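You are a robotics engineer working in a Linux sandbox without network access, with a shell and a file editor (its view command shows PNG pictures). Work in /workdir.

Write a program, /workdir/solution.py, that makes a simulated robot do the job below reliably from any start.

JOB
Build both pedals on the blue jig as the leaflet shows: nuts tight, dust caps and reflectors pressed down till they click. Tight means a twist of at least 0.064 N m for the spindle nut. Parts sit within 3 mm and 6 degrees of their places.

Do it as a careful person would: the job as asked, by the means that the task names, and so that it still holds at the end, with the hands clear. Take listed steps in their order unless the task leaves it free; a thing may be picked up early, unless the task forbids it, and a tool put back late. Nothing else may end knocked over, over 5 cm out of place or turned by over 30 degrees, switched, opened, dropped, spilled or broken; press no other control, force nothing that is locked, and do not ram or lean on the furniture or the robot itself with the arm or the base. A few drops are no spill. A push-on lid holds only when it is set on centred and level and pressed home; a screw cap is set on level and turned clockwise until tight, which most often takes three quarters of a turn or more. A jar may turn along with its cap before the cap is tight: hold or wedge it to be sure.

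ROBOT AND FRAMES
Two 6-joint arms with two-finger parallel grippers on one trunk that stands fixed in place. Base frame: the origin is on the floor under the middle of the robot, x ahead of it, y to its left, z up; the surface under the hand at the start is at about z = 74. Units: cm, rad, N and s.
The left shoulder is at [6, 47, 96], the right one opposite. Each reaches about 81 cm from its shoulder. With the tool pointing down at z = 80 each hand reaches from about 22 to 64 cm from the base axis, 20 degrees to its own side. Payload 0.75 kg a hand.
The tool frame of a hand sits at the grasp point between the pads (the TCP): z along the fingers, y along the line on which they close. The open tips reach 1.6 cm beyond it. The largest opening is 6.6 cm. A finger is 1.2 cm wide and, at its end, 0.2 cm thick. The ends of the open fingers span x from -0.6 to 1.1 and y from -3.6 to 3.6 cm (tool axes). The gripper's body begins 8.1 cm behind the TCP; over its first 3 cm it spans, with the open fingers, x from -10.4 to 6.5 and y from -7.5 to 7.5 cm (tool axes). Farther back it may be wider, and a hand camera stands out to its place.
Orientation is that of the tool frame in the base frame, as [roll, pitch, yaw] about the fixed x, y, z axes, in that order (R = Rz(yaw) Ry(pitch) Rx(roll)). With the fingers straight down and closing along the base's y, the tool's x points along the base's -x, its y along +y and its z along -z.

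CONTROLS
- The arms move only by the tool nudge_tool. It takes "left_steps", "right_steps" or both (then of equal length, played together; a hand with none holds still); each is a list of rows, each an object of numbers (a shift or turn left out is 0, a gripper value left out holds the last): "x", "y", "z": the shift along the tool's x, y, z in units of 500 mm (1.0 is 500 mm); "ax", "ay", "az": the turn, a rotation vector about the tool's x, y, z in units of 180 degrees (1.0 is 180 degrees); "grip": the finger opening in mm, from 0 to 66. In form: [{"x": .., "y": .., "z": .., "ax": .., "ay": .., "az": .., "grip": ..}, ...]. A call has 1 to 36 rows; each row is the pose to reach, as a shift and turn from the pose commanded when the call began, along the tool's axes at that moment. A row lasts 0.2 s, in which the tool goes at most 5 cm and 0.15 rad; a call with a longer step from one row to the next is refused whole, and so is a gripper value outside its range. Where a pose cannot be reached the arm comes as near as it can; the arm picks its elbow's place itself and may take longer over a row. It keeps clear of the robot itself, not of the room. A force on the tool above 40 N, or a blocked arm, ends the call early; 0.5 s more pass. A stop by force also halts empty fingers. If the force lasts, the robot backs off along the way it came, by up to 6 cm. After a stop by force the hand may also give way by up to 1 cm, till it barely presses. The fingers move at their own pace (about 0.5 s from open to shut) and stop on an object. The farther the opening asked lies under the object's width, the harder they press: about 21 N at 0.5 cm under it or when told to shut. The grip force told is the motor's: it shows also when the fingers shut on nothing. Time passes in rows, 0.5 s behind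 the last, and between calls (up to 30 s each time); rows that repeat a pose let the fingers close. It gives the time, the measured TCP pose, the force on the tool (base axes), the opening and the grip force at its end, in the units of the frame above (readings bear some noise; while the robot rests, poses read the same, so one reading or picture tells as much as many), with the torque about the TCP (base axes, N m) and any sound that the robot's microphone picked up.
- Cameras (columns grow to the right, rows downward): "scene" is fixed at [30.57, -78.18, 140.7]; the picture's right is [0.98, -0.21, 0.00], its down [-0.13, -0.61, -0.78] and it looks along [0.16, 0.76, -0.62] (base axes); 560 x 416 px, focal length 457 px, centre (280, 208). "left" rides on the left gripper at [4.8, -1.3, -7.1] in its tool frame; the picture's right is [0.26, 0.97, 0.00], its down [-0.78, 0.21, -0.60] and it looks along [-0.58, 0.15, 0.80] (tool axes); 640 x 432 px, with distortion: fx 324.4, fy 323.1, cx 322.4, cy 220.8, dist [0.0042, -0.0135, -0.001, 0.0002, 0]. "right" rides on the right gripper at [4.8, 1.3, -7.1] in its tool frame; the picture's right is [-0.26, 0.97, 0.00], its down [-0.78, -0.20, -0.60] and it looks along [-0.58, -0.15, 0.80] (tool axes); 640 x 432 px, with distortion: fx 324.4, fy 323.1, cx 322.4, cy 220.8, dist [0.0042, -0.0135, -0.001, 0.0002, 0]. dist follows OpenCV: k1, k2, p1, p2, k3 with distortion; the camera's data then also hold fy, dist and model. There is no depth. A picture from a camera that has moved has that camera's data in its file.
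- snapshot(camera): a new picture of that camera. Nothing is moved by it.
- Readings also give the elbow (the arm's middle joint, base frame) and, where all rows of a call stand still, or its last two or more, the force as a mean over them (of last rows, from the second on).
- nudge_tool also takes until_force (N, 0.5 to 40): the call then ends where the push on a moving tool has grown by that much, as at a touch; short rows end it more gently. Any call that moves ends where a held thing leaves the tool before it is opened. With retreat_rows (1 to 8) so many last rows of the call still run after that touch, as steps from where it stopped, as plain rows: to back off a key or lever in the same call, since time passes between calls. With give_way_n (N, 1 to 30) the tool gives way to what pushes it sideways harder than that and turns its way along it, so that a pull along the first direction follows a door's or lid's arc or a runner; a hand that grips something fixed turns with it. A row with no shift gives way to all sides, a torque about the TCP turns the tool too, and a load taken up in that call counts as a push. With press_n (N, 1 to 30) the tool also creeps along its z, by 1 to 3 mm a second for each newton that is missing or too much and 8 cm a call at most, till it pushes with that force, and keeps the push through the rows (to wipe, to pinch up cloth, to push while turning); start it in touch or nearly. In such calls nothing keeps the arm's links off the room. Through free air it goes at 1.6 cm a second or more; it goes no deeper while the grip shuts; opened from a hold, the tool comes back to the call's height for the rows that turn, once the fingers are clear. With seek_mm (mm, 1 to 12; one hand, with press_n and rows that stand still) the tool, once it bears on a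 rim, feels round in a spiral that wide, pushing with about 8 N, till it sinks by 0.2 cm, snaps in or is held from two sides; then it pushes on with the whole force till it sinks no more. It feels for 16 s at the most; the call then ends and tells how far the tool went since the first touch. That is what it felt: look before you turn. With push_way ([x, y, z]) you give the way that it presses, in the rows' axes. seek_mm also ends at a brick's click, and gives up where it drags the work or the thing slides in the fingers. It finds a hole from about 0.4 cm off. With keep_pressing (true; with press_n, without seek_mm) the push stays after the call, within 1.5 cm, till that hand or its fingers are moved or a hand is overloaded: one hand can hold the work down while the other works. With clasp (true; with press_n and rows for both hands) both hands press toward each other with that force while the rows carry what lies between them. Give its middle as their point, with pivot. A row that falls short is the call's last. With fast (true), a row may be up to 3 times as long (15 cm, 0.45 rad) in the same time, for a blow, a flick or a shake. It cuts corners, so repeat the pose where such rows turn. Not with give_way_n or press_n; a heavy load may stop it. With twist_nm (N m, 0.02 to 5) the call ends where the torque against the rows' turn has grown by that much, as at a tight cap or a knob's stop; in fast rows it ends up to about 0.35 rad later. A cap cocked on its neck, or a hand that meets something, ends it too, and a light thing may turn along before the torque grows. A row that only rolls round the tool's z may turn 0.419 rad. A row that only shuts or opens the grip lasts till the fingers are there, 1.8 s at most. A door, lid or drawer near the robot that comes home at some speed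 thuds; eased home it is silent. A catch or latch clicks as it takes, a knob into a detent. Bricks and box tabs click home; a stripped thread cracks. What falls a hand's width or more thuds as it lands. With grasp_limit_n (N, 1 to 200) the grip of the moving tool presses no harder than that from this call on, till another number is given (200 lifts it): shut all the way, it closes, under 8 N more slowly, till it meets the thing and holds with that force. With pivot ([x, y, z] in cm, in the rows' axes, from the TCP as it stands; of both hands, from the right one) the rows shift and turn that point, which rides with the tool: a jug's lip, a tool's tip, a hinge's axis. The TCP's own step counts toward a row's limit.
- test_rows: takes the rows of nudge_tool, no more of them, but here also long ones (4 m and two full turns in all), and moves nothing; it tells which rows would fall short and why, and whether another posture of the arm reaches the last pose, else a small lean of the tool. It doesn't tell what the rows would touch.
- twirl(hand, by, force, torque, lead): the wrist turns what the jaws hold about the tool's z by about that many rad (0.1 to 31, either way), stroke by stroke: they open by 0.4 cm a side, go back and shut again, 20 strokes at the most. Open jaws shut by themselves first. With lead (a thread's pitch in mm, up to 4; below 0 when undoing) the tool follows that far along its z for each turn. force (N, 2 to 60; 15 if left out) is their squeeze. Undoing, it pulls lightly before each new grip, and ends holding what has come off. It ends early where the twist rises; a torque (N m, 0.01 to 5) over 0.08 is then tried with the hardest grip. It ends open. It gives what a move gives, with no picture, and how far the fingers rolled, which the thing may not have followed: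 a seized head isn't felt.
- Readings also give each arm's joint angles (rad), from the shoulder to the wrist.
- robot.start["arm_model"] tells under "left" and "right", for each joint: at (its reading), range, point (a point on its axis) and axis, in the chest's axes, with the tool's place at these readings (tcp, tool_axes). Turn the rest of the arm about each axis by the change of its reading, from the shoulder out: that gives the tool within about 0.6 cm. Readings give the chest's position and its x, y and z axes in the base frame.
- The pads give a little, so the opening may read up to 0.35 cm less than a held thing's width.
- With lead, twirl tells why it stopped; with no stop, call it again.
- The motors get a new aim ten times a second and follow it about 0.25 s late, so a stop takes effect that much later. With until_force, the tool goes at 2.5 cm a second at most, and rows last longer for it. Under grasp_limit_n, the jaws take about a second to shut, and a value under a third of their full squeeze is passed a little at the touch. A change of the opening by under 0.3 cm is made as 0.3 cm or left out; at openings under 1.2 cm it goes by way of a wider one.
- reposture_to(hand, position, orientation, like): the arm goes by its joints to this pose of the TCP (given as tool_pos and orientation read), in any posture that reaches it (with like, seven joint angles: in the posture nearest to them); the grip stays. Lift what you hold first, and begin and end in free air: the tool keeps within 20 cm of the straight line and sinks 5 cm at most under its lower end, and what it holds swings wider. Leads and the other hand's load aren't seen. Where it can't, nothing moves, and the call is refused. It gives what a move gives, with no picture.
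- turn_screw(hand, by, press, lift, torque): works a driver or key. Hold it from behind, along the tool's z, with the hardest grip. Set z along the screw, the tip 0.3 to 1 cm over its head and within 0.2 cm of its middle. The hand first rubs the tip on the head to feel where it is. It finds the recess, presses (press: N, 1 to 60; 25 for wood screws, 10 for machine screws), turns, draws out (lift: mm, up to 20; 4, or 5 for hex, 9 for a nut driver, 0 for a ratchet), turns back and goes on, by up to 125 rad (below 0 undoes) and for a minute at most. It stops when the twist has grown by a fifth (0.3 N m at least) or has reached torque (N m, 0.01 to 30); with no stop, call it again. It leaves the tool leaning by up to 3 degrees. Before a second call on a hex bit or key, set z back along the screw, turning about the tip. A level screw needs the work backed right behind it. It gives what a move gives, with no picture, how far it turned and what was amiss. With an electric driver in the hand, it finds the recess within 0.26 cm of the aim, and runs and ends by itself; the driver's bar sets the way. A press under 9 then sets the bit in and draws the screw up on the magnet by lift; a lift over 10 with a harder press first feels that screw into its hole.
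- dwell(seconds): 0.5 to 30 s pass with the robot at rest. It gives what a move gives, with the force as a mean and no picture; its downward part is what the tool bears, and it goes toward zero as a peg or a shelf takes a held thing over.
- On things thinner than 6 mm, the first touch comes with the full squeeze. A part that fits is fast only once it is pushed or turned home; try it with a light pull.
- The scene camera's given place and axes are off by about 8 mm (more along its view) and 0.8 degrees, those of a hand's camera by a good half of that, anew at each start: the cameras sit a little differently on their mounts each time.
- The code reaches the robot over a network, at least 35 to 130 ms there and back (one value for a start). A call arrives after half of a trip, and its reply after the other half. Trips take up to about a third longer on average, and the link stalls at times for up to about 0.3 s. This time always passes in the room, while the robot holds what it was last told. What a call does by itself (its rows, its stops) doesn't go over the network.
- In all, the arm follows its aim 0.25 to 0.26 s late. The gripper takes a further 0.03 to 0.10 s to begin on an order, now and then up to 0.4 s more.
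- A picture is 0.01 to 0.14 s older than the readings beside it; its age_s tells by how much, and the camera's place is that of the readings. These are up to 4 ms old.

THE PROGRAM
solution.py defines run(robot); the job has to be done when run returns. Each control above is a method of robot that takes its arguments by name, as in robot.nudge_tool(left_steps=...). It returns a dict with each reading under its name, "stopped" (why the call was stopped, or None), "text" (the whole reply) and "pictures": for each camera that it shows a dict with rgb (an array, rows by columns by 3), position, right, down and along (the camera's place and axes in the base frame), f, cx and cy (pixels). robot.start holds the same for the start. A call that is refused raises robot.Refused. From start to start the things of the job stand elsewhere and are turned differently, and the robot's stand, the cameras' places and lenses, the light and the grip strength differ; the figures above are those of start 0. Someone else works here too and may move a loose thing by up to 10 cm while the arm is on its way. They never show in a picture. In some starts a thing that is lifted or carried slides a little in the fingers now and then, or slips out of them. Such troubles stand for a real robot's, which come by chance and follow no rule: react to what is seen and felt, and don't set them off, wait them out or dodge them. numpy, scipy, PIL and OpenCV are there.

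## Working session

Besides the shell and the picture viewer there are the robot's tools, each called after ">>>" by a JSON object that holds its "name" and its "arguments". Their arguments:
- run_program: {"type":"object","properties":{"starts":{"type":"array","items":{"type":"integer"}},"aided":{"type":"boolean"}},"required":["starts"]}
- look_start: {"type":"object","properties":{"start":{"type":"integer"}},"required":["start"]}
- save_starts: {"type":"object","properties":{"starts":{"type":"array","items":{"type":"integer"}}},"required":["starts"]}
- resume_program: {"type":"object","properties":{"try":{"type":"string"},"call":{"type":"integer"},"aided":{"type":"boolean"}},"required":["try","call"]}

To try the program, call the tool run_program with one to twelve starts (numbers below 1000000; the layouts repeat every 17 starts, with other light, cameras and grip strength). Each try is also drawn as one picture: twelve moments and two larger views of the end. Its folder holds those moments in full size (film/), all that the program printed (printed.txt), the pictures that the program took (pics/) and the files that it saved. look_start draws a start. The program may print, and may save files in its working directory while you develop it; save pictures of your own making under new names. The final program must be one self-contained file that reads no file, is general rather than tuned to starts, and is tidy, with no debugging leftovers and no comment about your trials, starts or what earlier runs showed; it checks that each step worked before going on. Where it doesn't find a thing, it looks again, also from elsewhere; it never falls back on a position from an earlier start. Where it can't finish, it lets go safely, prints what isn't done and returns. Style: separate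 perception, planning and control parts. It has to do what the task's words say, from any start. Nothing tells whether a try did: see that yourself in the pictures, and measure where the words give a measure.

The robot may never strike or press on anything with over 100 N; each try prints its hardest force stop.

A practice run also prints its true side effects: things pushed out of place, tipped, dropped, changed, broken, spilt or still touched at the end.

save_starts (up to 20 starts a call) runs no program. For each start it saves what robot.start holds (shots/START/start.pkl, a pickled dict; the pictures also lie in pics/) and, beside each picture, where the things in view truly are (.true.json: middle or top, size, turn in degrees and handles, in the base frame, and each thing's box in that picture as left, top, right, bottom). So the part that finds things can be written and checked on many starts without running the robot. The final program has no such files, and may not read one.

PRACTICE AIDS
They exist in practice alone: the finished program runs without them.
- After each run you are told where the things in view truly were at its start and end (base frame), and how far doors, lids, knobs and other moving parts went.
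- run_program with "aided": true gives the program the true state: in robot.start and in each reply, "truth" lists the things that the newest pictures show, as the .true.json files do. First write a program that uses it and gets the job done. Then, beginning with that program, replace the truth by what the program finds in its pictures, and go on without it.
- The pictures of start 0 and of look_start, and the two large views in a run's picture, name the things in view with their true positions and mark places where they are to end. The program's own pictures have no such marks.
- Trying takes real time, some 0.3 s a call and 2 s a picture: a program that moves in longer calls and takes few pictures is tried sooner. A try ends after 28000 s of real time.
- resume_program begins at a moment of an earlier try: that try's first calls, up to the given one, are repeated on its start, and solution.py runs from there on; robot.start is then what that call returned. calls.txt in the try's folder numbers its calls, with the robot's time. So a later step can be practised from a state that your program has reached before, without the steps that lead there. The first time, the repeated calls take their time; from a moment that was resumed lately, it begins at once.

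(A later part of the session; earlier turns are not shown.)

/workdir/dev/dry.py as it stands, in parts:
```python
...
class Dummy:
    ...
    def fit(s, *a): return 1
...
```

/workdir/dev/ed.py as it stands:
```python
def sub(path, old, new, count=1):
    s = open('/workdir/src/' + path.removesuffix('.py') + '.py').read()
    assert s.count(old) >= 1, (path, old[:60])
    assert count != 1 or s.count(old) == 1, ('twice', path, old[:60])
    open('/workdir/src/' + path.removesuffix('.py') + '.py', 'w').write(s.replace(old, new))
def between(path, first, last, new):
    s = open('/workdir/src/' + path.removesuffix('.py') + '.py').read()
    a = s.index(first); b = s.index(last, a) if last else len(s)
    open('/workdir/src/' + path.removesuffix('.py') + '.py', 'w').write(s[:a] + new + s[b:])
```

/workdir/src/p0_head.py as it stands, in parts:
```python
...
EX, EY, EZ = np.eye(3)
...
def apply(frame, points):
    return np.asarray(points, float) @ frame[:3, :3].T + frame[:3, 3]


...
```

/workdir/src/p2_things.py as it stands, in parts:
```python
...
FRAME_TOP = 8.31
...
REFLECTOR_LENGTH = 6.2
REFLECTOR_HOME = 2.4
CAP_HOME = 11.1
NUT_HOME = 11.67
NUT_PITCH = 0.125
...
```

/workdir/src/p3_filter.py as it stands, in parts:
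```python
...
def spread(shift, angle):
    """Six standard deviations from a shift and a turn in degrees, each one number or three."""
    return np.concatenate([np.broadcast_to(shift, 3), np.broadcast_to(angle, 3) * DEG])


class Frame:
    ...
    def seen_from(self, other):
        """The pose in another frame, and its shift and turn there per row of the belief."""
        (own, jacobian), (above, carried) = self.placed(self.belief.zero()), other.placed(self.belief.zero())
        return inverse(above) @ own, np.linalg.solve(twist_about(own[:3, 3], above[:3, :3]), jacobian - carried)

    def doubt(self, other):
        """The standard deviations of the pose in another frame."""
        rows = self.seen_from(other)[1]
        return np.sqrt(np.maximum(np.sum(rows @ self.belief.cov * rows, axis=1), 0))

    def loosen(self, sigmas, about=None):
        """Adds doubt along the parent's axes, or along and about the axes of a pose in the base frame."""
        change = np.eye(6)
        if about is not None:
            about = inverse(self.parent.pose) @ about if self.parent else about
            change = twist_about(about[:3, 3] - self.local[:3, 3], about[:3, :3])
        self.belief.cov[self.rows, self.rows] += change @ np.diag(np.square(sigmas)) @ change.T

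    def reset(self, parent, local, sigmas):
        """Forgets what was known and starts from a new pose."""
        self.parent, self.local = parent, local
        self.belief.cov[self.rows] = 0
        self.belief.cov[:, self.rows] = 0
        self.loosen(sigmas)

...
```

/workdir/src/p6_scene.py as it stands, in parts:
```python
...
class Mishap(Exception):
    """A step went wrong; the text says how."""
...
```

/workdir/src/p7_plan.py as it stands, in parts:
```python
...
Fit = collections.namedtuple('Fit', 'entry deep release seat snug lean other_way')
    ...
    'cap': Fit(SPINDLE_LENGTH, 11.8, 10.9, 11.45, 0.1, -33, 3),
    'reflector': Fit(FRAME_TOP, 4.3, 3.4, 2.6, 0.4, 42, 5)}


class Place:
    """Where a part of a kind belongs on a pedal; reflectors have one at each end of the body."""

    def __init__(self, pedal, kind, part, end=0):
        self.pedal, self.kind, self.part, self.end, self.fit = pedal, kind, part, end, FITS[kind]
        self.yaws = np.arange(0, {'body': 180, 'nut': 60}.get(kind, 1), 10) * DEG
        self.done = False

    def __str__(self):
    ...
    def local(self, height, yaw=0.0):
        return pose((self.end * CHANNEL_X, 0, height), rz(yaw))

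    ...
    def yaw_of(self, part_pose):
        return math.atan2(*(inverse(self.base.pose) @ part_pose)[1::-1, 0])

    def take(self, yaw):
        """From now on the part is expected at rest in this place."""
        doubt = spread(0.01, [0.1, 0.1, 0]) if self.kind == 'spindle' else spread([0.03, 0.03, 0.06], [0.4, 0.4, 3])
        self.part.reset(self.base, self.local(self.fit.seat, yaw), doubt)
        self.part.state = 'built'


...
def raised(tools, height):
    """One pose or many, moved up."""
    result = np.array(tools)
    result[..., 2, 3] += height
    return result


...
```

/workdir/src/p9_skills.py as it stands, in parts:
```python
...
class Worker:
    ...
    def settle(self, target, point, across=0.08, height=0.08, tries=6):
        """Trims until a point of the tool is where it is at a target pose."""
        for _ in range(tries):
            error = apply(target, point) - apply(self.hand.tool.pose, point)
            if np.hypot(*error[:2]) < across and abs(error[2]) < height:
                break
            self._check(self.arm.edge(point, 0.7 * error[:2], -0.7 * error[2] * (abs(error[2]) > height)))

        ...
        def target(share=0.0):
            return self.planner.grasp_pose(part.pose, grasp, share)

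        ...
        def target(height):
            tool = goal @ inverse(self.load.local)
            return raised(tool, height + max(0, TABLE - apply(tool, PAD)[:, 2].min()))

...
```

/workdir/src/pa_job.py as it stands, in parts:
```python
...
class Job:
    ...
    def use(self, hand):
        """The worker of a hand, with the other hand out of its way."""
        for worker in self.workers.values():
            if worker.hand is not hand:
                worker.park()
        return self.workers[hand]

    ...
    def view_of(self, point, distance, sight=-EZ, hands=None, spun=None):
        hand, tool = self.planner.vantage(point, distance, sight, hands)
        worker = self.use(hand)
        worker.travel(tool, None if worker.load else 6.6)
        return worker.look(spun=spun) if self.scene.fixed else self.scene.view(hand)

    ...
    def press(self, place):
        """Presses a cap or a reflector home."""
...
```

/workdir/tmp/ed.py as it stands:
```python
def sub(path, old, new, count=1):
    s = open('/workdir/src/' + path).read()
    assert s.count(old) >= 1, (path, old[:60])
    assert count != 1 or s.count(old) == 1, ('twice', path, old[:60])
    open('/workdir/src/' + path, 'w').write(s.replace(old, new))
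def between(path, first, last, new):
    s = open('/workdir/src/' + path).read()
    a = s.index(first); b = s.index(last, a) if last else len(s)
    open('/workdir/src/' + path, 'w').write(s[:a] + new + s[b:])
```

```bash
cd /workdir; cat src/p8_arm.py src/p9_skills.py
```

```text
# ======================================================================================
# Control: moving one soft arm
# ======================================================================================

class Arm:
    """Moves a hand. Every joint trails its command by its sag and friction, so the command leads it by that much."""

    STIFFNESS = np.array([60.0, 260.0, 285.0, 77.0, 120.0, 10.0])

    def __init__(self, robot, hand):
        self.robot, self.hand, self.kinematics = robot, hand, hand.kinematics
        self.command = hand.read_pose
        self.heading = np.zeros(6)
        self.learned = {-1: np.zeros(6), 1: np.zeros(6)}
        self.reply, self.clicks = {}, 0

    def _band(self, q, heading):
        """The lead at which each joint starts to move in its heading; for a heading of 0, its sag."""
        _, points, lines = self.kinematics.forward(q)
        centres = np.array([points[2] / 2, (points[2] + points[3]) / 2, points[3] + 8 * self.kinematics.sign * lines[5]])
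        shoulder = np.sum(np.cross(centres, -EZ) @ lines[1]) * 0.088
        elbow = np.sum(np.cross(centres[1:] - points[2], -EZ) @ lines[2]) * 0.088
        sag = np.array([0, -2.4 - 2.25 * shoulder, -1.6 * elbow, 0, -3.5, 0]) / 1000
        friction = np.array([3, 6.5 + abs(shoulder), 6, 0.5, 0.7, 1]) / 1000
        ahead, back = (1 + heading) / 2, (1 - heading) / 2
        return sag + heading * friction + ahead * self.learned[1] + back * self.learned[-1]

    def _send(self, commands, grip, options):
        """Plays joint commands as rows; tells whether the call ran to its end."""
        poses = [self.command]
        for q in commands:
            last, target = poses[-1], shifted(self.kinematics.forward(q)[0], self.hand.shoulder)
            count = max(1, math.ceil(steps_between(last, target, 4.8, 0.145)))
            poses += [blend(last, target, (k + 1) / count) for k in range(count)]
        for first in range(1, len(poses), 36):
            rows = []
            for target in poses[first:first + 36]:
                local = inverse(self.command) @ target
                values = np.concatenate([local[:3, 3] / 50, turn_vector(local[:3, :3]) / math.pi])
                rows.append(dict(zip(('x', 'y', 'z', 'ax', 'ay', 'az'), map(float, values))))
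                if grip is not None:
                    rows[-1]['grip'] = float(np.clip(10 * grip, 0, 66))
            self._take(self.robot.nudge_tool(**{self.hand.name + '_steps': rows}, **options), target)
            if self.reply['stopped'] or any('out of reach' in key for key in self.reply):
                self._take_up_command()
                return False
        return True

    def _take(self, reply, command):
        self.reply, self.command = reply, command
        self.clicks += any(word in str(reply.get('heard')) for word in ('snap', 'click'))
        self.hand.read(reply)

    def _take_up_command(self):
        """After a call that ended early the command is unknown, so it is set anew where the arm stands."""
        self.heading, self.command = np.zeros(6), self.hand.latest
        q = self.hand.joints + self._band(self.hand.joints, self.heading)
        target = shifted(self.kinematics.forward(q)[0], self.hand.shoulder)
        with contextlib.suppress(self.robot.Refused):
            self._take(self.robot.reposture_to(
                hand=self.hand.name, position=target[:3, 3].tolist(), like=np.insert(q, 2, 0.0).tolist(),
                orientation=Rotation.from_matrix(target[:3, :3]).as_euler('xyz').tolist()), target)

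    def follow(self, path, grip=None, rest=1, free=True, **options):
        """Takes the joints through a path of readings; in free air it learns from where they end."""
        start = previous = self.hand.joints
        commands = []
        for q in path:
            self.heading = np.where(np.abs(q - previous) > 2e-4, np.sign(q - previous), self.heading)
            commands.append(q + self._band(q, self.heading))
            previous = q
        done = self._send(commands + commands[-1:] * rest, grip, options)
        if done and free:
            miss = np.clip(previous - self.hand.joints, -0.01, 0.01) * ((self.hand.joints - start) * self.heading > 0.01)
            for way in (-1, 1):
                self.learned[way] += np.where(self.heading == way, miss * [0.1, 0.3, 0.1, 0.03, 0.05, 0.03], 0)
        return done

    @property
    def commanded(self):
        return self.kinematics.solve(shifted(self.command, -self.hand.shoulder))

    def move(self, target, step=2.5, **options):
        return self.follow(straight(self.hand, self.hand.tool.pose, target, step), **options)

    def grip(self, opening, rows=1, **options):
        """Opens or shuts the fingers while the arm keeps its command."""
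        return self._send([self.commanded] * rows, opening, options)

    def wait(self):
        self._take(self.robot.dwell(seconds=0.5), self.command)

    def edge(self, point, across, down=0.0):
        """One small step of a point of the tool, on top of the command. Waist and wrist take it across,
        since they have little friction; the whole arm takes it down."""
        q, command = self.hand.joints, self.commanded
        jacobian, shares = self.kinematics.jacobian(q, point), np.array([1, 0, 0.15, 0.4, 1, 0])
        columns = jacobian[:2] * shares
        step = columns.T @ np.linalg.solve(columns @ columns.T + np.eye(2), across) * shares
        if down:
            sink = np.linalg.solve(jacobian.T @ jacobian + 0.002 * np.eye(6), -down * jacobian[2])
            self.heading = np.sign(sink)
            slack = (self._band(q, self.heading) - (command - q))[1] * self.heading[1]
            step += sink + np.eye(6)[1] * max(slack - 0.004, 0) * self.heading[1]
        return self._send([command + step], None, {})

    def push(self, tool, point, way, forces):
        """With the tool about at a pose, pushes a point of it one way with each of some forces in turn."""
        q = self.hand.joints_for(tool)
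        torques = way @ self.kinematics.jacobian(q, point)[:3] / 100
        self.heading = np.sign(torques)
        return self._send([q + self._band(q, self.heading) + torques * force / self.STIFFNESS for force in forces], None, {})


# ======================================================================================
# Control: what one hand does with the parts
# ======================================================================================

GUIDED = 0.5
STROKE = 48 * DEG
NUT_SQUEEZE = 20
NUT_GAPS = (1.05, 1.37)
TIGHT = 0.08


class Worker:
    """The skills of one arm. Each checks its own result and raises a Mishap where that is wrong."""

    TOUCH = 3.5
    SLIPS = (spread([0.015, 0.005, 0.015], [0.15, 0.5, 0.15]), spread([0.15, 0.02, 0.15], [1, 5, 1]),
             spread([0.5, 0.03, 0.5], [2, 14, 2]))
    SHIFTS = (spread([0.02, 0.02, 0], [0, 0, 0.3]), spread([0.3, 0.3, 0.03], [1, 1, 5]))

    def __init__(self, robot, scene, planner, hand):
        self.scene, self.planner, self.hand, self.arm = scene, planner, hand, Arm(robot, hand)
        self.load, self.load_gap, self.parked = None, 0.0, False

    # ----- moving and looking

    def _check(self, done):
        if self.load and self.hand.gap < 0.4 * self.load_gap:
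            part, self.load = self.load, None
            part.lose()
            raise Mishap(f'the {part.name} has left the fingers')
        if not done:
            raise Mishap(f'the {self.hand.name} arm was stopped')

    def move(self, target, step=2.5, **options):
        self._check(self.arm.move(target, step, **options))

    def travel(self, target, grip=None):
        self.parked = False
        path = self.planner.route(self.hand, target, max(self.hand.gap, grip or 0), self.load)
        self._check(self.arm.follow(path, grip=grip))

    def settle(self, target, point, across=0.08, height=0.08, tries=6):
        """Trims until a point of the tool is where it is at a target pose."""
        for _ in range(tries):
            error = apply(target, point) - apply(self.hand.tool.pose, point)
            if np.hypot(*error[:2]) < across and abs(error[2]) < height:
                break
            self._check(self.arm.edge(point, 0.7 * error[:2], -0.7 * error[2] * (abs(error[2]) > height)))

    def back_off(self, way):
        """Draws the empty fingers back along themselves."""
        target = backed(self.hand.tool.pose, way)
        if self.hand.reaches(target):
            self.arm.move(target, 1.2)

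    def park(self):
        if not self.parked:
            spot = np.array([31, 53 * self.hand.side, 103])
            options = [pose(spot, tool_axes(0.25 * self.hand.side, 0.25) @ rz(roll * DEG)) for roll in range(0, 360, 20)]
            self.travel(min(filter(self.hand.reaches, options),
                            key=lambda tool: abs(self.hand.joints_for(tool)[5] - 0.8 * self.hand.joints[5])))
            self.parked = True

    def look(self, skip=None, spun=None):
        """Takes a picture, and fits to it the load, a body that may have spun, and the fixed things."""
        view = self.scene.view(self.hand)
        if self.load:
            grip = pose(apply(self.load.pose, self.load.grasp.point), self.hand.tool.pose[:3, :3])
            view.track(self.load, self.SLIPS, grip)
        if spun:
            self.scene.follow_spin(view, spun)
        self.scene.anchor(view, [skip, spun])
        return view

    # ----- taking and putting down

    def inspect(self, part, grasp):
        """Goes near a part and finds out exactly how it stands."""
        self.travel(self.planner.grasp_pose(part.pose, grasp, 1), grasp.opening)
        view = self.look(part)
        self.scene.check_loose(view, part)
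        if part.parent:
            self._sight(part, view)
        elif not self.scene.spot(part, [view], part.centre, 18):
            raise Mishap(f'the {part.name} is no longer there')

    def _sight(self, part, view):
        """Fits a part that is about to be taken; it is gone if neither its edges nor its colours show."""
        support = view.track(part, self.SHIFTS, pose(part.centre), 0.4)
        if support < 0.4 and view.count > 12 and (support < 0.15 or view.presence(part) < 0.85):
            part.lose()
            raise Mishap(f'the {part.name} is no longer there')

    def pick(self, part, grasp):
        def target(share=0.0):
            return self.planner.grasp_pose(part.pose, grasp, share)

        pad = apply(inverse(grasp.tool), grasp.point)
        self.travel(target(0.6), grasp.opening)
        try:
            self._sight(part, self.look(part))
            self.move(target(0.3), 1.2)
            self._sight(part, self.look(part))
            self.move(raised(target(0.04), 0.25), 0.8)
            self.settle(raised(target(), 0.25), pad, 0.12, 0.2, 3)
            self._sight(part, self.look(part))
            self.settle(target(), pad)
            self.arm.grip(0, 2, grasp_limit_n=GRIP_LIMITS.get(part.name, 200))
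            if not max(0.12, grasp.width - 0.36) < self.hand.gap < grasp.width + 0.3:
                self.arm.grip(grasp.opening)
                part.loosen(self.SHIFTS[1], pose(part.centre))
                raise Mishap(f'the fingers missed the {part.name}')
        except Mishap:
            self.arm.move(target(0.6), 1.2)
            raise
        self._take_up(part, grasp)
        self.move(raised(self.hand.tool.pose, LIFT), 0.6)
        self.look()

    def _take_up(self, part, grasp):
        """From now on the part rides with the tool, centred and squared by the pads."""
        tool, tray = self.hand.tool, part.parent
        part.attach(tool)
        part.local = part.local @ pose(grasp.point, rz(grasp.skew)) @ pose(-grasp.point)
        part.loosen(spread([0.05, 0.15, 0.05], 1.5 + abs(grasp.skew) / DEG / 4), pose(apply(part.pose, grasp.point), tool.pose[:3, :3]))
        local, rows = part.seen_from(tool)
        self.scene.belief.observe([(rows[:3] - skew(local[:3, :3] @ grasp.point) @ rows[3:])[1], -(skew(local[:3, 2]) @ rows[3:])[1]],
                                  [-apply(local, grasp.point)[1], -local[1, 2]], np.array([0.02, DEG]))
        part.state, part.holder, part.grasp = 'held', self.hand, grasp
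        self.load, self.load_gap = part, self.hand.gap
        if tray:
            tray.loosen(spread([0.08, 0.08, 0], [0, 0, 0.3]))

    def _let_go(self):
        part, self.load = self.load, None
        self.arm.grip(max(part.grasp.width + 1.0, 1.6))
        part.holder = None
        return part

    def set_down(self, goal):
        """Puts the load on the table."""
        def target(height):
            tool = goal @ inverse(self.load.local)
            return raised(tool, height + max(0, TABLE - apply(tool, PAD)[:, 2].min()))

        self.travel(target(LIFT))
        self.look()
        self.move(target(0.5), 0.6)
        self.settle(target(0.4), self.load.local[:3, 3], 0.3, 0.15, 3)
        for height in (0.0, -0.25, -0.5):
            self.move(target(height), 0.3, free=False)
            if self.hand.force[2] > self.TOUCH:
                break
        self.move(target(0), 0.3, free=False)
        part = self._let_go()
        part.reset(None, goal, self.SHIFTS[1])
        part.state = 'free'
        self.back_off(STAND_OFF)
        if not self.scene.spot(part, [self.look(part)], part.centre, 18):
            raise Mishap(f'the {part.name} did not stay where it was put')

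    # ----- fitting

    def _offset(self, place):
        """How far the load lies beside the way into its place, and the height of its foot there. What counts is
        the point that meets the rim or, once the place guides the load, the point that the fingers hold."""
        local = inverse(place.base.pose) @ self.load.pose
        depth = place.fit.entry - local[2, 3]
        along = self.load.grasp.point[2] if depth > GUIDED else max(depth, 0)
        beside = (apply(local, along * EZ) - place.local(0)[:3, 3]) * [1, 1, 0]
        return place.base.pose[:3, :3] @ beside, local[2, 3]

    def _feel(self, place, rise=0.0):
        """The offset as a picture shows it while the load may be moving the pedal, and how far that is lifted."""
        place.pedal.rock(0 if place.kind == 'spindle' else 1.2, rise)
        self.look(spun=place.pedal.body)
        found = *self._offset(place), place.pedal.sway.local[2, 3]
        place.pedal.rock(0)
        return found

    def _caught(self, place, target):
        """Whether the nut has caught its thread: lifted a little, it then takes the spindle along."""
        for aim in (0.35, 0.55, 0.75):
            self.move(target(place.fit.entry + aim), 0.6, free=False)
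            if self._offset(place)[1] > place.fit.entry + 0.25:
                break
        _, height, rise = self._feel(place, 0.3)
        return rise > max(0.2, height - place.fit.entry + 0.25)

    def _sink(self, place, target, aim):
        """Lowers the load until it is deep enough to let go, or bears on something."""
        fit, stride = place.fit, 0.9
        while aim > fit.release - 0.8:
            aim = max(aim - stride, fit.release) if aim > fit.release else aim - 0.25
            self.move(target(aim), 0.3 if stride < 1 else 0.4, free=False, rest=0)
            height = self._offset(place)[1]
            if height < fit.release + 0.15 or (self.hand.force[2] > self.TOUCH and height - aim > 0.25) or height - aim > 1:
                return
            stride = 0.3 if height - aim > 0.25 or height > fit.entry - 0.3 else 1.2

    def insert(self, place, goal):
        """Lowers the load into its place. Where it meets a rim it is lifted off, moved over and lowered again.
        The tool keeps the load upright until that is guided; from then on the load may pivot in the pads."""
        def target(height):
            upright, held = place.pose(height, yaw + twist), self.load.grasp.point
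            axes = (upright @ inverse(self.load.local if hold is None else hold))[:3, :3]
            return pose(apply(upright, held) + lead - axes @ apply(self.load.local, held), axes)

        fit, yaw, hold, lead, twist, stalls = place.fit, place.yaw_of(goal), None, np.zeros(3), 0.0, 0
        self.travel(target(fit.entry + 1.6))
        self.look(spun=place.pedal.body)
        height = fit.entry
        self.move(target(height + 0.9), 0.6)
        self.look()
        for hop in range(18):
            self.move(target(height + 0.4), 0.6, free=False, rest=0)
            if hop == 0:
                lead -= 0.7 * self._feel(place)[0]
            before = self.load.local if hold is None else hold
            self._sink(place, target, height + 0.4)
            beside, height, _ = self._feel(place)
            inside = height < fit.deep and np.linalg.norm(beside) < fit.snug * (1 + hop / 8)
            if self._caught(place, target) if place.kind == 'nut' and not (inside and hop > 8) else inside:
                break
            lead = np.clip(lead - 0.5 * beside, -0.6, 0.6)
            hold = before if height < fit.entry - GUIDED else None
            if place.kind == 'spindle' and hold is not None and np.linalg.norm(beside) < 0.15:
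                stalls += 1
                twist = (-1) ** stalls * (stalls // 2) * 5 * DEG
        else:
            self.move(target(fit.entry + 1.6), 0.6, free=False)
            raise Mishap(f'the {place.kind} does not go in')
        hold = before
        self.move(target(height), 0.3, free=False)
        self._leave(place, yaw)

    def _leave(self, place, yaw):
        """Lets go of the load and sees that it has come to rest in its place."""
        part = self._let_go()
        place.take(yaw)
        place.pedal.seat.loosen(spread([0.02, 0.02, 0], [0.1, 0.1, 0]))
        for way in (3.5, 3.0):
            self.back_off(way)
            if self.scene.confirms(self.look(part, place.pedal.body), part):
                return
        part.lose()
        raise Mishap(f'the {part.name} is not in its place')

    # ----- working on what is built

    def press(self, part, pedal, axes):
        """Presses a part's top with shut fingertips, ever harder, until it clicks. The push aims at the socket,
        so that it doesn't rock the spindle. Tells whether it clicked."""
        def target(height):
            return raised(pad_pose(apply(part.pose, part.shape.points[:, 2].max() * EZ), axes, 0.02), height)

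        tip, clicks = pad_point(axes, 0.02), self.arm.clicks
        self.travel(target(2))
        self.arm.grip(0, grasp_limit_n=200)
        self.look(spun=pedal.body)
        self.move(target(0.6), 0.6)
        self.look(spun=pedal.body)
        lead = (apply(target(0), tip) - apply(self.hand.tool.pose, tip)) * [0.7, 0.7, 0]
        way = unit(pedal.seat.position - apply(target(0), tip))
        for force in (3, 16, 24, 32, 40, 48, 56):
            ramp = [*np.linspace(0, force, 2 + force // 5), force, force, force / 2, 2] if force > 3 else [-2, 0, 2, 3]
            done = self.arm.push(shifted(target(0), lead), tip, way, ramp)
            if self.arm.clicks > clicks or not done:
                break
            beside = (apply(self.hand.tool.pose, tip) - apply(target(0), tip)) * [1, 1, 0]
            if np.linalg.norm(beside) > 0.25:
                lead -= 0.7 * beside
                self.move(shifted(target(0.4), lead), 0.6, free=False)
        self.move(target(2), 0.8)
        return self.arm.clicks > clicks

    def sweep(self, body, by, end, axes):
        """Pushes the body round on its spindle by an angle."""
        def target(angle):
            return push_pose(body.pose, angle, np.sign(by), end, axes)

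        start = -RUN_UP * np.sign(by)
        self.travel(raised(target(start), 3))
        self.arm.grip(0, grasp_limit_n=200)
        before = body.local
        self.look(spun=body)
        by -= turn_vector(body.local[:3, :3] @ before[:3, :3].T)[2]
        self.move(target(start), 0.8)
        self.settle(target(start), FINGER_TIP * EZ, 0.3, 0.15, 3)
        angles = np.linspace(start, by, 2 + int(abs(by - start) / (4 * DEG)))
        last = target(by + start / 3)
        self._check(self.arm.follow([self.hand.joints_for(target(angle)) for angle in angles[1:]], free=False))
        body.local = body.local @ pose(axes=rz(by))
        self.move(raised(last, 3), 0.8)
        self.look(spun=body)

    def _twist(self, idle):
        """How much harder than in idle strokes the fingers twist; a high reading is repeated, as one alone is noisy."""
        if len(idle) < 5:
            return 0.0
        readings = [self.hand.torque[2] - np.median(idle)]
        while len(readings) < 5 and np.mean(readings) > TIGHT / 2:
            self.arm.wait()
            readings.append(self.hand.torque[2] - np.median(idle))
        return np.mean(readings)

    def _stroke(self, target, step, idle):
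        """Grips the nut and turns it on in steps; tells whether it got tight."""
        self.arm.grip(0, grasp_limit_n=NUT_SQUEEZE)
        turned, twist = 0.0, self._twist(idle)
        while turned < STROKE or twist > TIGHT / 2 and turned < STROKE + 12 * DEG:
            if self.hand.gap < NUT_GAPS[0]:
                return False
            ahead = turned + 6 * DEG if twist > TIGHT / 2 else min(turned + step, STROKE)
            angles = np.linspace(turned, ahead, 2 + int((ahead - turned) / (8.1 * DEG)))[1:]
            self._check(self.arm.follow([self.hand.joints_for(raised(target(angle), -0.15)) for angle in angles], free=False, rest=0))
            if twist > TIGHT:
                return True
            turned, twist = ahead, self._twist(idle)
        idle.append(self.hand.torque[2])
        return twist > TIGHT

    def tighten(self, nut, pedal, axes):
        """Runs the nut down in strokes until the fingers twist it hard enough. They grip lower after
        sliding off its top, and higher while their gap is that of the washer under it."""
        def target(turned):
            middle = max(nut.local[2, 3] + 0.3, NUT_HOME + 0.5) + lift
            return pad_pose(apply(pedal.sway.pose, middle * EZ), rz(-turned) @ axes, 0.4)

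        idle, lift, wide = [], 0.0, 0
        self.travel(backed(target(0), 4), 2.3)
        self.look(spun=pedal.body)
        self.move(backed(target(0), 1.5), 1.2)
        for stroke in range(70):
            if stroke % 4 == 0:
                nut.loosen(spread([0, 0, 0.03], [0, 0, 15]))
                self.look(spun=pedal.body)
            self.move(target(0), 2.9)
            self.settle(target(0), pad_point(axes, 0.4), 0.15, 0.1, 4)
            near = nut.local[2, 3] < NUT_HOME + 0.14
            try:
                tight, gap = self._stroke(target, STROKE / 4 if near else STROKE, idle), self.hand.gap
            finally:
                self.arm.grip(2.3)
            if tight:
                return
            wide = wide + 1 if gap > NUT_GAPS[1] else 0
            lift = np.clip(lift + 0.05 * (wide > 3) - 0.08 * (gap < NUT_GAPS[0]), -0.3, 0.2)
            if gap > NUT_GAPS[0]:
                closing = (inverse(pedal.sway.pose) @ self.hand.tool.pose)[:2, 1]
                nut.local = pose(max(nut.local[2, 3] - NUT_PITCH / 6, NUT_HOME) * EZ, rz(math.atan2(*closing[::-1])))
        raise Mishap('the nut does not get tight')
```

```bash
cd /workdir; cat src/pa_job.py; cat dev/rec.py; cat dev/stop_on.py
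```

```text
# ======================================================================================
# The job
# ======================================================================================

class Job:
    """Takes the leaflet's steps in their order, each on both pedals."""

    STEPS = ('spindle', 'seal', 'inner bearing', 'body', 'outer bearing', 'washer', 'nut', 'cap', 'reflector')
    LOOKOUTS = ((42, 45), (41, 24), (40, 4), (61, 4), (62, 25), (62, 46))
    IN_LINE = math.pi / 2

    def __init__(self, robot):
        self.robot, self.scene = robot, Scene(robot)
        self.planner = Planner(self.scene)
        self.workers = {hand: Worker(robot, self.scene, self.planner, hand) for hand in self.scene.hands}
        self.places, self.surveys, self.crooked = [], 0, []

    def use(self, hand):
        """The worker of a hand, with the other hand out of its way."""
        for worker in self.workers.values():
            if worker.hand is not hand:
                worker.park()
        return self.workers[hand]

    def attempt(self, action, *arguments):
        """Tries an action until it works, a few times at most; tells whether it did."""
        for _ in range(6):
            try:
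                action(*arguments)
                return True
            except (Mishap, self.robot.Refused) as mishap:
                print(f'Mishap: {mishap}.')
        return False

    # ----- finding things

    def view_of(self, point, distance, sight=-EZ, hands=None, spun=None):
        hand, tool = self.planner.vantage(point, distance, sight, hands)
        worker = self.use(hand)
        worker.travel(tool, None if worker.load else 6.6)
        return worker.look(spun=spun) if self.scene.fixed else self.scene.view(hand)

    def survey(self):
        """Views of the whole table from above; each round looks from a little elsewhere."""
        sight = -EZ + 0.45 * rz(2.1 * self.surveys) @ EX * (self.surveys > 0)
        self.surveys += 1
        views = []
        for hand, (x, y) in itertools.product(self.scene.hands, self.LOOKOUTS):
            with contextlib.suppress(Mishap):
                views.append(self.view_of(np.array([x, y * hand.side, TABLE]), 32, sight, [hand]))
        return views

    def explore(self):
        """Finds everything, and gives each pedal the parts on its own side."""
        scene = self.scene
        scene.fixed = []
        views = self.survey()
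        with scene.recalling():
            if not scene.lay_out(views):
                raise Mishap('the jig and the trays were not found')
            for part in scene.parts:
                if part.state == 'lost':
                    scene.spot(part, views)
        for part in scene.parts:
            if part.state == 'lost':
                with contextlib.suppress(Mishap):
                    self.find(part, False)
        for kind in self.STEPS:
            parts = sorted((part for part in scene.parts if part.name == kind), key=lambda part: -part.position[1])
            wanted = itertools.product(scene.pedals.values(), (1, -1) if kind == 'reflector' else (0,))
            self.places += [Place(pedal, kind, part, end) for (pedal, end), part in zip(wanted, parts)]

    def find(self, part, nearby=True):
        """Looks for a lost part where it was last, and then everywhere."""
        last = np.array([*part.centre[:2], TABLE])
        for distance, sight in ((24, -EZ), (22, -EZ + 0.6 * EY), (22, -EZ - 0.6 * EY))[:3 * nearby]:
            with contextlib.suppress(Mishap):
                if self.scene.spot(part, [self.view_of(last, distance, sight)], last, 25):
                    return
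        views = self.survey()
        with self.scene.recalling():
            found = self.scene.spot(part, views)
        if not found:
            raise Mishap(f'the {part.name} was not found')

    def sits(self, place):
        """Looks whether a part that was lost over its place has got into it."""
        part, last, seat = place.part, place.part.pose, place.pose(place.fit.seat)
        if np.linalg.norm((part.centre - seat[:3, 3])[:2]) < 3:
            for across in (-0.4, 0.4):
                sight = np.array([1.8 if place.fit.lean > 0 else 0.4, across, -1])
                with contextlib.suppress(Mishap):
                    view = self.view_of(apply(seat, part.shape.middle), 11 + part.shape.radius, sight, spun=place.pedal.body)
                    place.take(place.yaw_of(last))
                    if self.scene.confirms(view.recall(self.scene.things), part):
                        return True
                    part.reset(None, last, spread(0, 0))
                    part.lose()
        return False

    # ----- the steps

    def build(self, place):
        """Brings a part to its place and does what makes it stay there."""
        part, pedal = place.part, place.pedal
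        for _ in range(8):
            if part.state != 'built':
                self.bring(place)
        if part.state != 'built':
            raise Mishap(f'the {part.name} does not get to its place')
        if place.kind == 'body':
            pedal.body = part
            self.turn(pedal, self.IN_LINE)
        elif place.kind == 'nut':
            hand, axes = self.planner.fingertips(apply(pedal.sway.pose, (NUT_HOME + 0.6) * EZ), 0.3, 2.3,
                                                 (0, -STROKE / 2, -STROKE), skip=[part])
            try:
                self.use(hand).tighten(part, pedal, axes)
            finally:
                self.workers[hand].back_off(4)
        elif place.kind in ('cap', 'reflector'):
            self.press(place)
        place.done = True

    def leg(self, place, detour=None):
        leg = self.planner.plan(place, detour)
        if leg.hand is None:
            raise Mishap(f'no grasp takes the {place.kind} to its place')
        return leg

    def bring(self, place, detour=None):
        """Takes a part one leg nearer to its place."""
        part = place.part
        if part.state != 'held':
            for lost in self.scene.parts:
                if lost.state == 'lost' and lost is not part and lost.position.any():
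                    with contextlib.suppress(Mishap):
                        self.find(lost)
            if part.state == 'lost':
                if self.sits(place):
                    return
                self.find(part, part.position.any())
            self.make_way(place)
            leg = self.leg(place, detour)
            self.use(leg.hand).inspect(part, leg.grasp)
            leg = self.leg(place, detour)
            self.use(leg.hand).pick(part, leg.grasp)
        leg = self.leg(place, detour)
        if leg.final:
            self.use(leg.hand).insert(place, leg.target)
        else:
            self.use(leg.hand).set_down(leg.target)

    def bring_forward(self, place):
        """Moves a loose part to a handier spot, if by its turn the pedals would bar the way to it."""
        earlier = [one for one in self.places[:self.places.index(place)] if not one.done]
        with self.scene.imagining([(one.part, one.base, one.local(one.fit.seat, self.IN_LINE)) for one in earlier]):
            later = self.planner.plan(place).cost
        if later > self.planner.REGRASP and later > self.planner.plan(place, True).cost + 2:
            self.bring(place, True)

    def make_way(self, place):
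        """Turns a body on its spindle, if it is in the way of a part or holds a channel out of reach."""
        detour = False if place.end else None
        best = (self.planner.plan(place, detour).cost, None, 0)
        pedals = [place.pedal] if place.end else self.scene.pedals.values()
        for pedal, by in itertools.product(pedals, sorted(np.arange(-165, 181, 15) * DEG, key=abs)[1:]):
            if pedal.body and best[0] > (5 if place.end else 30) + abs(by) and (place.end or abs(by) < 1.6):
                with self.scene.imagining([(pedal.body, pedal.sway, pedal.body.local @ pose(axes=rz(by)))]):
                    option = self.planner.plan(place, detour).cost + 3 + abs(by), pedal, by
                best = min(best, option, key=lambda one: one[0])
        _, pedal, by = best
        if pedal:
            self.turn(pedal, pedal.yaw + by, 2 * math.pi, 7 * DEG)

    def turn(self, pedal, yaw, period=math.pi, tolerance=2.5 * DEG):
        """Pushes a body round until it has a yaw."""
        for _ in range(10):
            by = wrap(yaw - pedal.yaw, period)
            if abs(by) < tolerance:
                return
            by /= math.ceil(abs(by) / (65 * DEG))
            hand, end, axes = self.planner.sweep(pedal.body, by)
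            self.use(hand).sweep(pedal.body, by, end, axes)
        raise Mishap('the body does not turn as it should')

    def press(self, place):
        """Presses a cap or a reflector home."""
        part, pedal = place.part, place.pedal
        length = math.atan2(part.pose[1, 1], part.pose[0, 1])
        hand, axes = self.planner.fingertips(apply(part.pose, (part.shape.points[:, 2].max() + 0.4) * EZ), 0.02, 0, (0,),
                                             lambda azimuth: abs(place.end) * (wrap(azimuth - length, math.pi) / 0.4) ** 2, [part])
        if not self.use(hand).press(part, pedal, axes):
            raise Mishap(f'the {part.name} does not click')
        part.local[2, 3] = REFLECTOR_HOME if place.end else CAP_HOME

    def straighten(self, pedal):
        """Sees that a body is in line with the jig."""
        self.view_of(pedal.body.centre, 20, spun=pedal.body)
        self.turn(pedal, self.IN_LINE)

    def work(self):
        for worker in self.workers.values():
            self.attempt(worker.park)
        if not self.places and not self.attempt(self.explore):
            return
        for place in self.places:
            if place.kind in ('body', 'cap') and place.part.state == 'free' and not self.places[0].done:
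                self.attempt(self.bring_forward, place)
                self.attempt(self.empty_hands)
        for k, place in enumerate(self.places):
            if not place.done and all(one.done or one.end for one in self.places[:k] if one.pedal is place.pedal):
                self.attempt(self.build, place)
                self.attempt(self.empty_hands)
        self.crooked = [pedal for pedal in self.scene.pedals.values() if pedal.body and not self.attempt(self.straighten, pedal)]

    def empty_hands(self):
        for worker in self.workers.values():
            if worker.load:
                worker.set_down(self.planner.parking(worker.load))

    def finish(self):
        """Lets go, takes the hands clear and tells what is not done."""
        self.attempt(self.empty_hands)
        for worker in self.workers.values():
            self.attempt(worker.park)
        undone = [str(place) for place in self.places if not place.done] if self.places else ['the whole job']
        undone += ['bringing a body in line with the jig'] * len(self.crooked)
        print('Not done: ' + ', '.join(undone) + '.' if undone else 'Both pedals are built.')


def run(robot):
    job = Job(robot)
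    try:
        job.work()
    finally:
        job.finish()


# ---- development only ----
import pickle, time, sys, types, os, traceback
np.set_printoptions(suppress=True, precision=2, linewidth=200)
LOG = open('log.txt', 'a', buffering=1)
import builtins
def say(*a): builtins.print('#%d' % REC.count, *a, file=LOG)
def print(*a):
    say('PRINT', *a)
    if not a[0].startswith('Mishap'): builtins.print(str(a[0])[-300:] if 'Not done' not in a[0] else a[0][:90])
class Recorder:
    def __init__(s, robot, first=0): s.r, s.start, s.Refused, s.count, s.clock, s.calls = robot, robot.start, robot.Refused, first, 0, open('calls.pkl', 'wb')
    def __getattr__(s, name):
        if name.startswith('__'): raise AttributeError(name)
        def call(**kw):
            out = getattr(s.r, name)(**kw); s.count += 1; s.clock = out.get('clock', s.clock); s.last = out
            slim = dict(out, pictures={k: {a: b for a, b in p.items() if a != 'rgb'} for k, p in out.get('pictures', {}).items()}); slim.pop('text', None)
            pickle.dump((s.count, name, kw, slim), s.calls); s.calls.flush()
            if out.get('stopped'): say('STOP', out['stopped'])
            for k in out:
                if 'hear' in k or 'reach' in k: say(k, out[k])
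            return out
        return call
class _P(pickle.Pickler):
    def persistent_id(s, o):
        if isinstance(o, Recorder): return 'robot'
        if isinstance(o, type) and globals().get(o.__name__) is o and o.__name__ not in ('ConvexHull', 'Rotation'): return 'class ' + o.__name__
        for k, v in SHAPES.items():
            if o is v: return 'shape ' + k
def checkpoint(job):
    os.makedirs('ck', exist_ok=True)
    with open('ck/%d.pkl' % REC.count, 'wb') as f: _P(f).dump(job)
def restore(path, robot):
    class U(pickle.Unpickler):
        def persistent_load(s, k): return robot if k == 'robot' else globals()[k[6:]] if k.startswith('class') else SHAPES[k[6:]]
    return U(open(path, 'rb')).load()
def draw(view):
    os.makedirs('v', exist_ok=True); zero = view.belief.zero()
    cv2.imwrite('v/%d.jpg' % view.number, view.rgb[..., ::-1], [cv2.IMWRITE_JPEG_QUALITY, 96])
    pts = [view._motion(o, zero)[0] for o in view.outlines([t for t in view.things if t.name != 'tray' or 1], zero, 4.0)]
    np.save('v/%d.npy' % view.number, np.vstack(pts).astype(np.float32) if pts else np.zeros((0, 2)))
def hook(cls, name, before=None, after=None):
    inner = cls.__dict__[name]; static = isinstance(inner, staticmethod); inner = getattr(cls, name)
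    def f(*a, **k):
        if before: before(*a, **k)
        r = inner(*a, **k)
        if after: after(r, *a, **k)
        return r
    setattr(cls, name, staticmethod(f) if static else f)
def att(T): return 'az %.0f lean %.0f at %s' % (math.atan2(T[1, 2], T[0, 2]) / DEG, math.atan2(-T[2, 0], -T[2, 2]) / DEG, T[:3, 3].round(1))
def where(p): return '%s %s %s tilt %.0f yaw %.0f' % (p.name, p.state, p.centre.round(1), angle_between(p.axis, EZ) / DEG, math.atan2(p.pose[1, 0], p.pose[0, 0]) / DEG)
def instrument():
    def numbered(r, scene, hand): r.number = REC.count; r.notes = []
    hook(Scene, 'view', after=numbered)
    hook(View, 'fit', after=lambda r, v, things, *a: hasattr(v, 'notes') and v.count and v.notes.append('%s %.2f/%d' % (things[0].name[:5], r, v.count)))
    hook(View, 'track', after=lambda r, v, t, *a: say('  track %s %.2f/%d' % (t.name, r, v.count), (t.local[:3, 3], turn_vector(t.local[:3, :3]) / DEG) if t.parent and t.state == 'held' else where(t)) or (t.state != 'held' and draw(v)))
    hook(Worker, 'look', after=lambda v, w, *a, **k: (say('  look', w.hand.name, *v.notes), draw(v)))
    hook(Scene, 'spot', after=lambda r, s, p, views, *a: (say('spot', r, where(p), views[-1].notes[-1:]), [draw(v.recall(s.things)) for v in views]))
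    hook(Job, 'leg', after=lambda l, s, place, detour=None: l.hand is None or say('plan %.1f' % l.cost, l.hand.name, 'final' if l.final else 'REST', 'pt', l.grasp.point, 'skew %.0f way %s' % (l.grasp.skew / DEG, l.grasp.ways[0]), att(place.part.pose @ l.grasp.tool), '->', att(l.target @ l.grasp.tool)))
    hook(Worker, '_feel', after=lambda r, w, place, *a: say(' feel', r[0][:2] * 10, 'h %.2f up %.2f' % r[1:], 'F', w.hand.force))
    hook(Worker, '_sink', after=lambda r, w, place, *a: say(' sunk to %.2f' % w._offset(place)[1], 'F', w.hand.force))
    hook(Worker, 'settle', after=lambda r, w, T, pt, *a: say('  settled', (apply(w.hand.tool.pose, pt) - apply(T, pt)) * 10, 'F', w.hand.force))
    hook(Arm, 'grip', after=lambda r, a, o, *x, **k: say('  grip', o, 'gap', a.hand.gap, 'N', a.hand.squeeze, 'Fz', a.hand.force[2], 'tz', a.hand.torque[2]))
    hook(Arm, 'push', after=lambda r, a, T, pt, way, fs: say(' push', max(fs), r, (apply(a.hand.tool.pose, pt) - apply(T, pt)) * 10, 'F', a.hand.force, 'gap', a.hand.gap))
    hook(Worker, '_twist', after=lambda r, w, idle: say('  twist %.3f' % r, 'gap', w.hand.gap, 'Fz', w.hand.force[2], 'z %.2f' % w.hand.latest[2, 3]))
    hook(Worker, '_stroke', after=lambda r, w, t, step, idle: say(' stroke', 'tight' if r else 'free' if w.hand.gap > 1.05 else 'lost', 'from %.0f' % (step / DEG), 'n', len(idle)))
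    hook(Job, 'bring_forward', before=lambda j, place: say('== FORWARD', place))
    for n in ('inspect', 'pick', 'insert', 'set_down', 'press', 'sweep', 'tighten'): hook(Worker, n, before=lambda w, *a, n=n: say(n.upper(), w.hand.name))
    hook(Worker, 'sweep', after=lambda r, w, body, by, *a: say('swept by %.0f' % (by / DEG), where(body)))
    hook(Job, 'find', before=lambda j, p, *a: say('FIND', where(p)))
    hook(Job, 'build', before=lambda j, place: (say('== BUILD', place, 't=%.0f cpu=%.0f' % (REC.clock, time.process_time())), checkpoint(j)))
    hook(Job, 'explore', after=lambda r, j: (say('jig', j.scene.jig.position, 'leaflet', j.scene.leaflet.position), checkpoint(j)))
    def mishap(s, *a): Exception.__init__(s, *a); say('MISHAP', *a)
    Mishap.__init__ = mishap
class Halt(Exception): pass
def run(robot):
    global REC
    REC = Recorder(robot); instrument(); path = globals().get('RESUME')
    if path: REC.count = int(os.path.basename(path)[:-4])
    job = restore(path, REC) if path else Job(REC)
    if 'prepare' in globals(): prepare(job)
    try: job.work()
    except Halt: pass
    except Exception: say(traceback.format_exc()); print(traceback.format_exc()[-600:])
    say('END t=%.0f cpu=%.0f' % (REC.clock, time.process_time())); checkpoint(job); job.finish()
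def prepare(job):
    seen = []
    inner = Mishap.__init__
    def m(s, *a):
        inner(s, *a); seen.append(a)
    Mishap.__init__ = m
    def stop(*a):
        if len(seen) >= globals().get('MAX_MISHAPS', 5): raise Halt
    hook(Job, 'build', before=stop)
```

```bash
cd /workdir/dev; python - <<'EOF'
from ed import *
sub('p2_things', "REFLECTOR_HOME = 2.4\nCAP_HOME = 11.1\n", "")
sub('p7_plan', """    'reflector': Fit(FRAME_TOP, 4.3, 3.4, 2.6, 0.4, 42, 5)}
""", """    'reflector': Fit(FRAME_TOP, 4.3, 3.4, 2.6, 0.4, 42, 5)}

# The parts that click: the height of their foot once they have, and the hardest push to give them.
Snap = collections.namedtuple('Snap', 'home force')
SNAPS = {'cap': Snap(11.1, 56), 'reflector': Snap(2.4, 32)}
""")
sub('p7_plan', "        self.done = False\n", "        self.clicked = self.done = False\n")
sub('p7_plan', "self.part.reset(self.base, self.local(self.fit.seat, yaw), doubt)", "self.part.reset(self.base, self.local(SNAPS[self.kind].home if self.clicked else self.fit.seat, yaw), doubt)")
sub('p9_skills', """        fit, yaw, hold, lead, twist, stalls = place.fit, place.yaw_of(goal), None, np.zeros(3), 0.0, 0
""", """        fit, yaw, clicks = place.fit, place.yaw_of(goal), self.arm.clicks
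        hold, lead, twist, stalls = None, np.zeros(3), 0.0, 0
""")
sub('p9_skills', """            inside = height < fit.deep and np.linalg.norm(beside) < fit.snug * (1 + hop / 8)
""", """            place.clicked = place.kind in SNAPS and self.arm.clicks > clicks
            inside = place.clicked or height < fit.deep and np.linalg.norm(beside) < fit.snug * (1 + hop / 8)
""")
sub('p9_skills', "for force in (3, 16, 24, 32, 40, 48, 56):", "for force in (3, *range(16, SNAPS[part.name].force + 1, 8)):")
sub('p9_skills', """            self.settle(target(), pad)
""", """            self.settle(raised(target(), -0.15 * (part.parent is None and part.name in THIN)), pad)
""")
sub('p9_skills', "GUIDED = 0.5\n", "THIN = ('seal', 'washer', 'reflector')\nGUIDED = 0.5\n")
sub('pa_job', "elif place.kind in ('cap', 'reflector'):", "elif place.kind in SNAPS and not place.clicked:")
sub('pa_job', """        if not self.use(hand).press(part, pedal, axes):
            raise Mishap(f'the {part.name} does not click')
        part.local[2, 3] = REFLECTOR_HOME if place.end else CAP_HOME
""", """        place.clicked = self.use(hand).press(part, pedal, axes) or self.is_home(place)
        if not place.clicked:
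            raise Mishap(f'the {part.name} does not click')
        place.take(place.yaw_of(part.pose))

    def is_home(self, place):
        \"\"\"Looks from the side whether a part is as deep as it goes, since a click may go unheard.\"\"\"
        part = place.part
        part.loosen(spread([0, 0, 0.25], 0))
        self.view_of(apply(part.pose, part.shape.points[:, 2].max() * EZ), 13, 1.8 * EX - EZ, spun=place.pedal.body)
        return part.local[2, 3] < (place.fit.seat + 2 * SNAPS[place.kind].home) / 3
""")
sub('p3_filter', '''    def doubt(self, other):
        """The standard deviations of the pose in another frame."""
        rows = self.seen_from(other)[1]
        return np.sqrt(np.maximum(np.sum(rows @ self.belief.cov * rows, axis=1), 0))

''', '')
EOF
cd /workdir; grep -n "doubt(\|CAP_HOME\|REFLECTOR_HOME" src/*.py dev/*.py | head; cat dev/dry.py; cat dev/drysum.py
```

```text
dev/e0.py:55:        s.look([part]); print('   in hand', apply(part.local, at), part.doubt(h.tool))
dev/e2.py:8:    w.settle(lambda: tgt(13.1), c(), .06, .3); w.look([w.jig, sp, body], [part]); w.truth(short); print(part.pose[:3, 2:].T, part.doubt(sp))
dev/e5.py:56:    print('     rel mm', rel * 10, part.doubt(body)[:3] * 10, 'tilt', loc[:2, 2] / DEG, 'body', math.atan2(*body.pose[1::-1, 0]) / DEG, 'F', w.h.force); return rel
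dev/t1.py:12:    print(n, np.array(s), (loc[:3, 3] - [0, 0, 12.6]) * 10, part.doubt(sp)[:3] * 10, sp.local[:2, 2] / DEG, body.local[:2, 2] / DEG, sp.local[:3, 3])
"""dry.py N...: the whole job on a kinematic stand-in, vision stubbed out, from the survey checkpoints"""
import sys, os, pickle, glob, time
N = int(sys.argv[1]); os.makedirs(f'/workdir/tmp/dry{N}', exist_ok=True); os.chdir(f'/workdir/tmp/dry{N}')
if os.path.exists('log.txt'): os.remove('log.txt')
exec(compile(''.join(open(f).read() for f in sorted(glob.glob('/workdir/src/p*.py'))) + open('/workdir/dev/rec.py').read(), 'all.py', 'exec'))
class Fake:
    class Refused(Exception): pass
    def __init__(s, n):
        s.start = pickle.load(open(f'/workdir/shots/{n}/start.pkl', 'rb')); s.state = dict(s.start); s.cmd = {}; s.t = 0; s.width = 0; s.click = False
    def nudge_tool(s, **k):
        h = 'left' if 'left_steps' in k else 'right'; r = k[h + '_steps'][-1]; s.t += .7 + .2 * len(k[h + '_steps'])
        T = s.cmd[h] = s.cmd[h] @ pose(50 * np.array([r[a] for a in 'xyz']), turn(math.pi * np.array([r['a' + a] for a in 'xyz'])))
        s.state.update({h + '_tool_pos': T[:3, 3], h + '_orientation': Rotation.from_matrix(T[:3, :3]).as_euler('xyz'), 'stopped': None, 'clock': s.t, h + '_ft_force': [0, 0, 0]})
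        if 'grip' in r: s.state[h + '_finger_gap'] = max(r['grip'] / 10, s.width)
        return dict(s.state, **({'heard': 'snap'} if s.click else {}))
fake = Fake(N); REC = Recorder(fake)
ck = sorted(glob.glob(f'/workdir/runs/03[56]_start{N}/ck/*.pkl'))[0]; job = restore(ck, REC)
for h in job.scene.hands: h.links.parent = getattr(h.links, 'base', None) or h.links.parent
for w in job.workers.values(): w.arm.command = fake.cmd[w.hand.name] = w.hand.latest; fake.state[w.hand.name + '_finger_gap'] = w.hand.gap
Arm._band = lambda s, q, h: np.zeros(6)
class Dummy:
    count = 100
    def fit(s, *a): return 1
    def track(s, *a): return 1
Worker.look = lambda s, skip=None, spun=None: Dummy()
Worker._caught = lambda *a: True
hook(Job, 'bring_forward', before=lambda j, place: say('== BUILD', str(place) + '(early)', 't=0'))
Scene.check_loose = lambda *a: None
def spot(s, part, *a): part.state = 'free'; return True
Scene.spot = spot
draw = lambda v: None
def setw(w): fake.width = w
hook(Worker, 'pick', before=lambda w, part, g: setw(g.width))
hook(Worker, '_let_go', before=lambda w: setw(0))
hook(Worker, 'press', before=lambda *a: setw(0))
def push(a, *x): a.clicks += 1; return True
Arm.push = push
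def tighten(w, nut, pedal, axes):
    w.travel(backed(pad_pose(apply(pedal.sway.pose, 12.5 * EZ), axes, .3), 4), 2.3); w.move(pad_pose(apply(pedal.sway.pose, 12.5 * EZ), axes, .3)); say('tighten', w.hand.name, att(w.hand.tool.pose))
Worker.tighten = tighten
def inserted(r, w, place, goal): pass
hook(Job, 'leg', after=lambda l, s, place, detour=None: l.hand is None or say('plan %.1f' % l.cost, l.hand.name, 'final' if l.final else 'REST', 'pt', l.grasp.point, 'skew %.0f way %s' % (l.grasp.skew / DEG, l.grasp.ways[0]), att(place.part.pose @ l.grasp.tool), '->', att(l.target @ l.grasp.tool)))
hook(Planner, 'fingertips', after=lambda r, *a, **k: say('tips', r[0].name, att(pose(axes=r[1]))))
hook(Worker, 'sweep', after=lambda r, w, body, by, *a: say('swept by %.0f' % (by / DEG), w.hand.name, where(body)))
hook(Job, 'build', before=lambda j, place: say('== BUILD', place, 't=%.0f cpu=%.0f' % (REC.clock, time.process_time())))
def mishap(s, *a): Exception.__init__(s, *a); say('MISHAP', *a)
Mishap.__init__ = mishap
def watch(a, path, *x, **k):
    w = job.workers[a.hand]
    if len(path) > 5 and k.get('free', True):
        rooms = np.array([job.planner.room(a.hand, a.hand.tool_at(q), a.hand.gap, w.load) for q in path])
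        if rooms[:, 0].min() < .5: say('  TIGHT', rooms.min(0))
    bad = np.abs(a.kinematics.confine(np.array(path)) - path).max(1) > .002
    if bad.any(): say('  LIMIT', np.array(path)[bad][0])
hook(Arm, 'follow', before=watch)
if len(sys.argv) > 2:
    import cProfile; cProfile.run('job.work()', 'prof')
else: job.work()
job.finish(); say('END t=%.0f cpu=%.0f' % (REC.clock, time.process_time()))
import re, sys
for n in range(17):
    out = []; cur = None; seen = set(); last = None
    for l in open(f'/workdir/tmp/dry{n}/log.txt'):
        l = l.split(' ', 1)[1].strip()
        if l.startswith('== BUILD'): cur = re.sub(r"== BUILD the (.)\w+ pedal's (.*) t=.*", r'\1-\2', l); first = True
        elif l.startswith('plan'):
            c = float(l.split()[1])
            if c > float(sys.argv[1]) and first: out.append(cur + ' ' + re.sub(r' at \[[^]]*\]', '', l)[5:]); first = False
        elif l.startswith(('MISHAP', 'TIGHT', 'LIMIT')) and (cur, l[:5]) not in seen: seen.add((cur, l[:5])); out.append(cur + ' ' + l)
        elif l.startswith('END'): last = l
    print(n, last, [x for x in open(f'/workdir/tmp/dry{n}.out').read().strip().split('\n')[-1:] if 'Both' not in x and 'Not done' not in x])
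    for o in out: print('   ', o)
```

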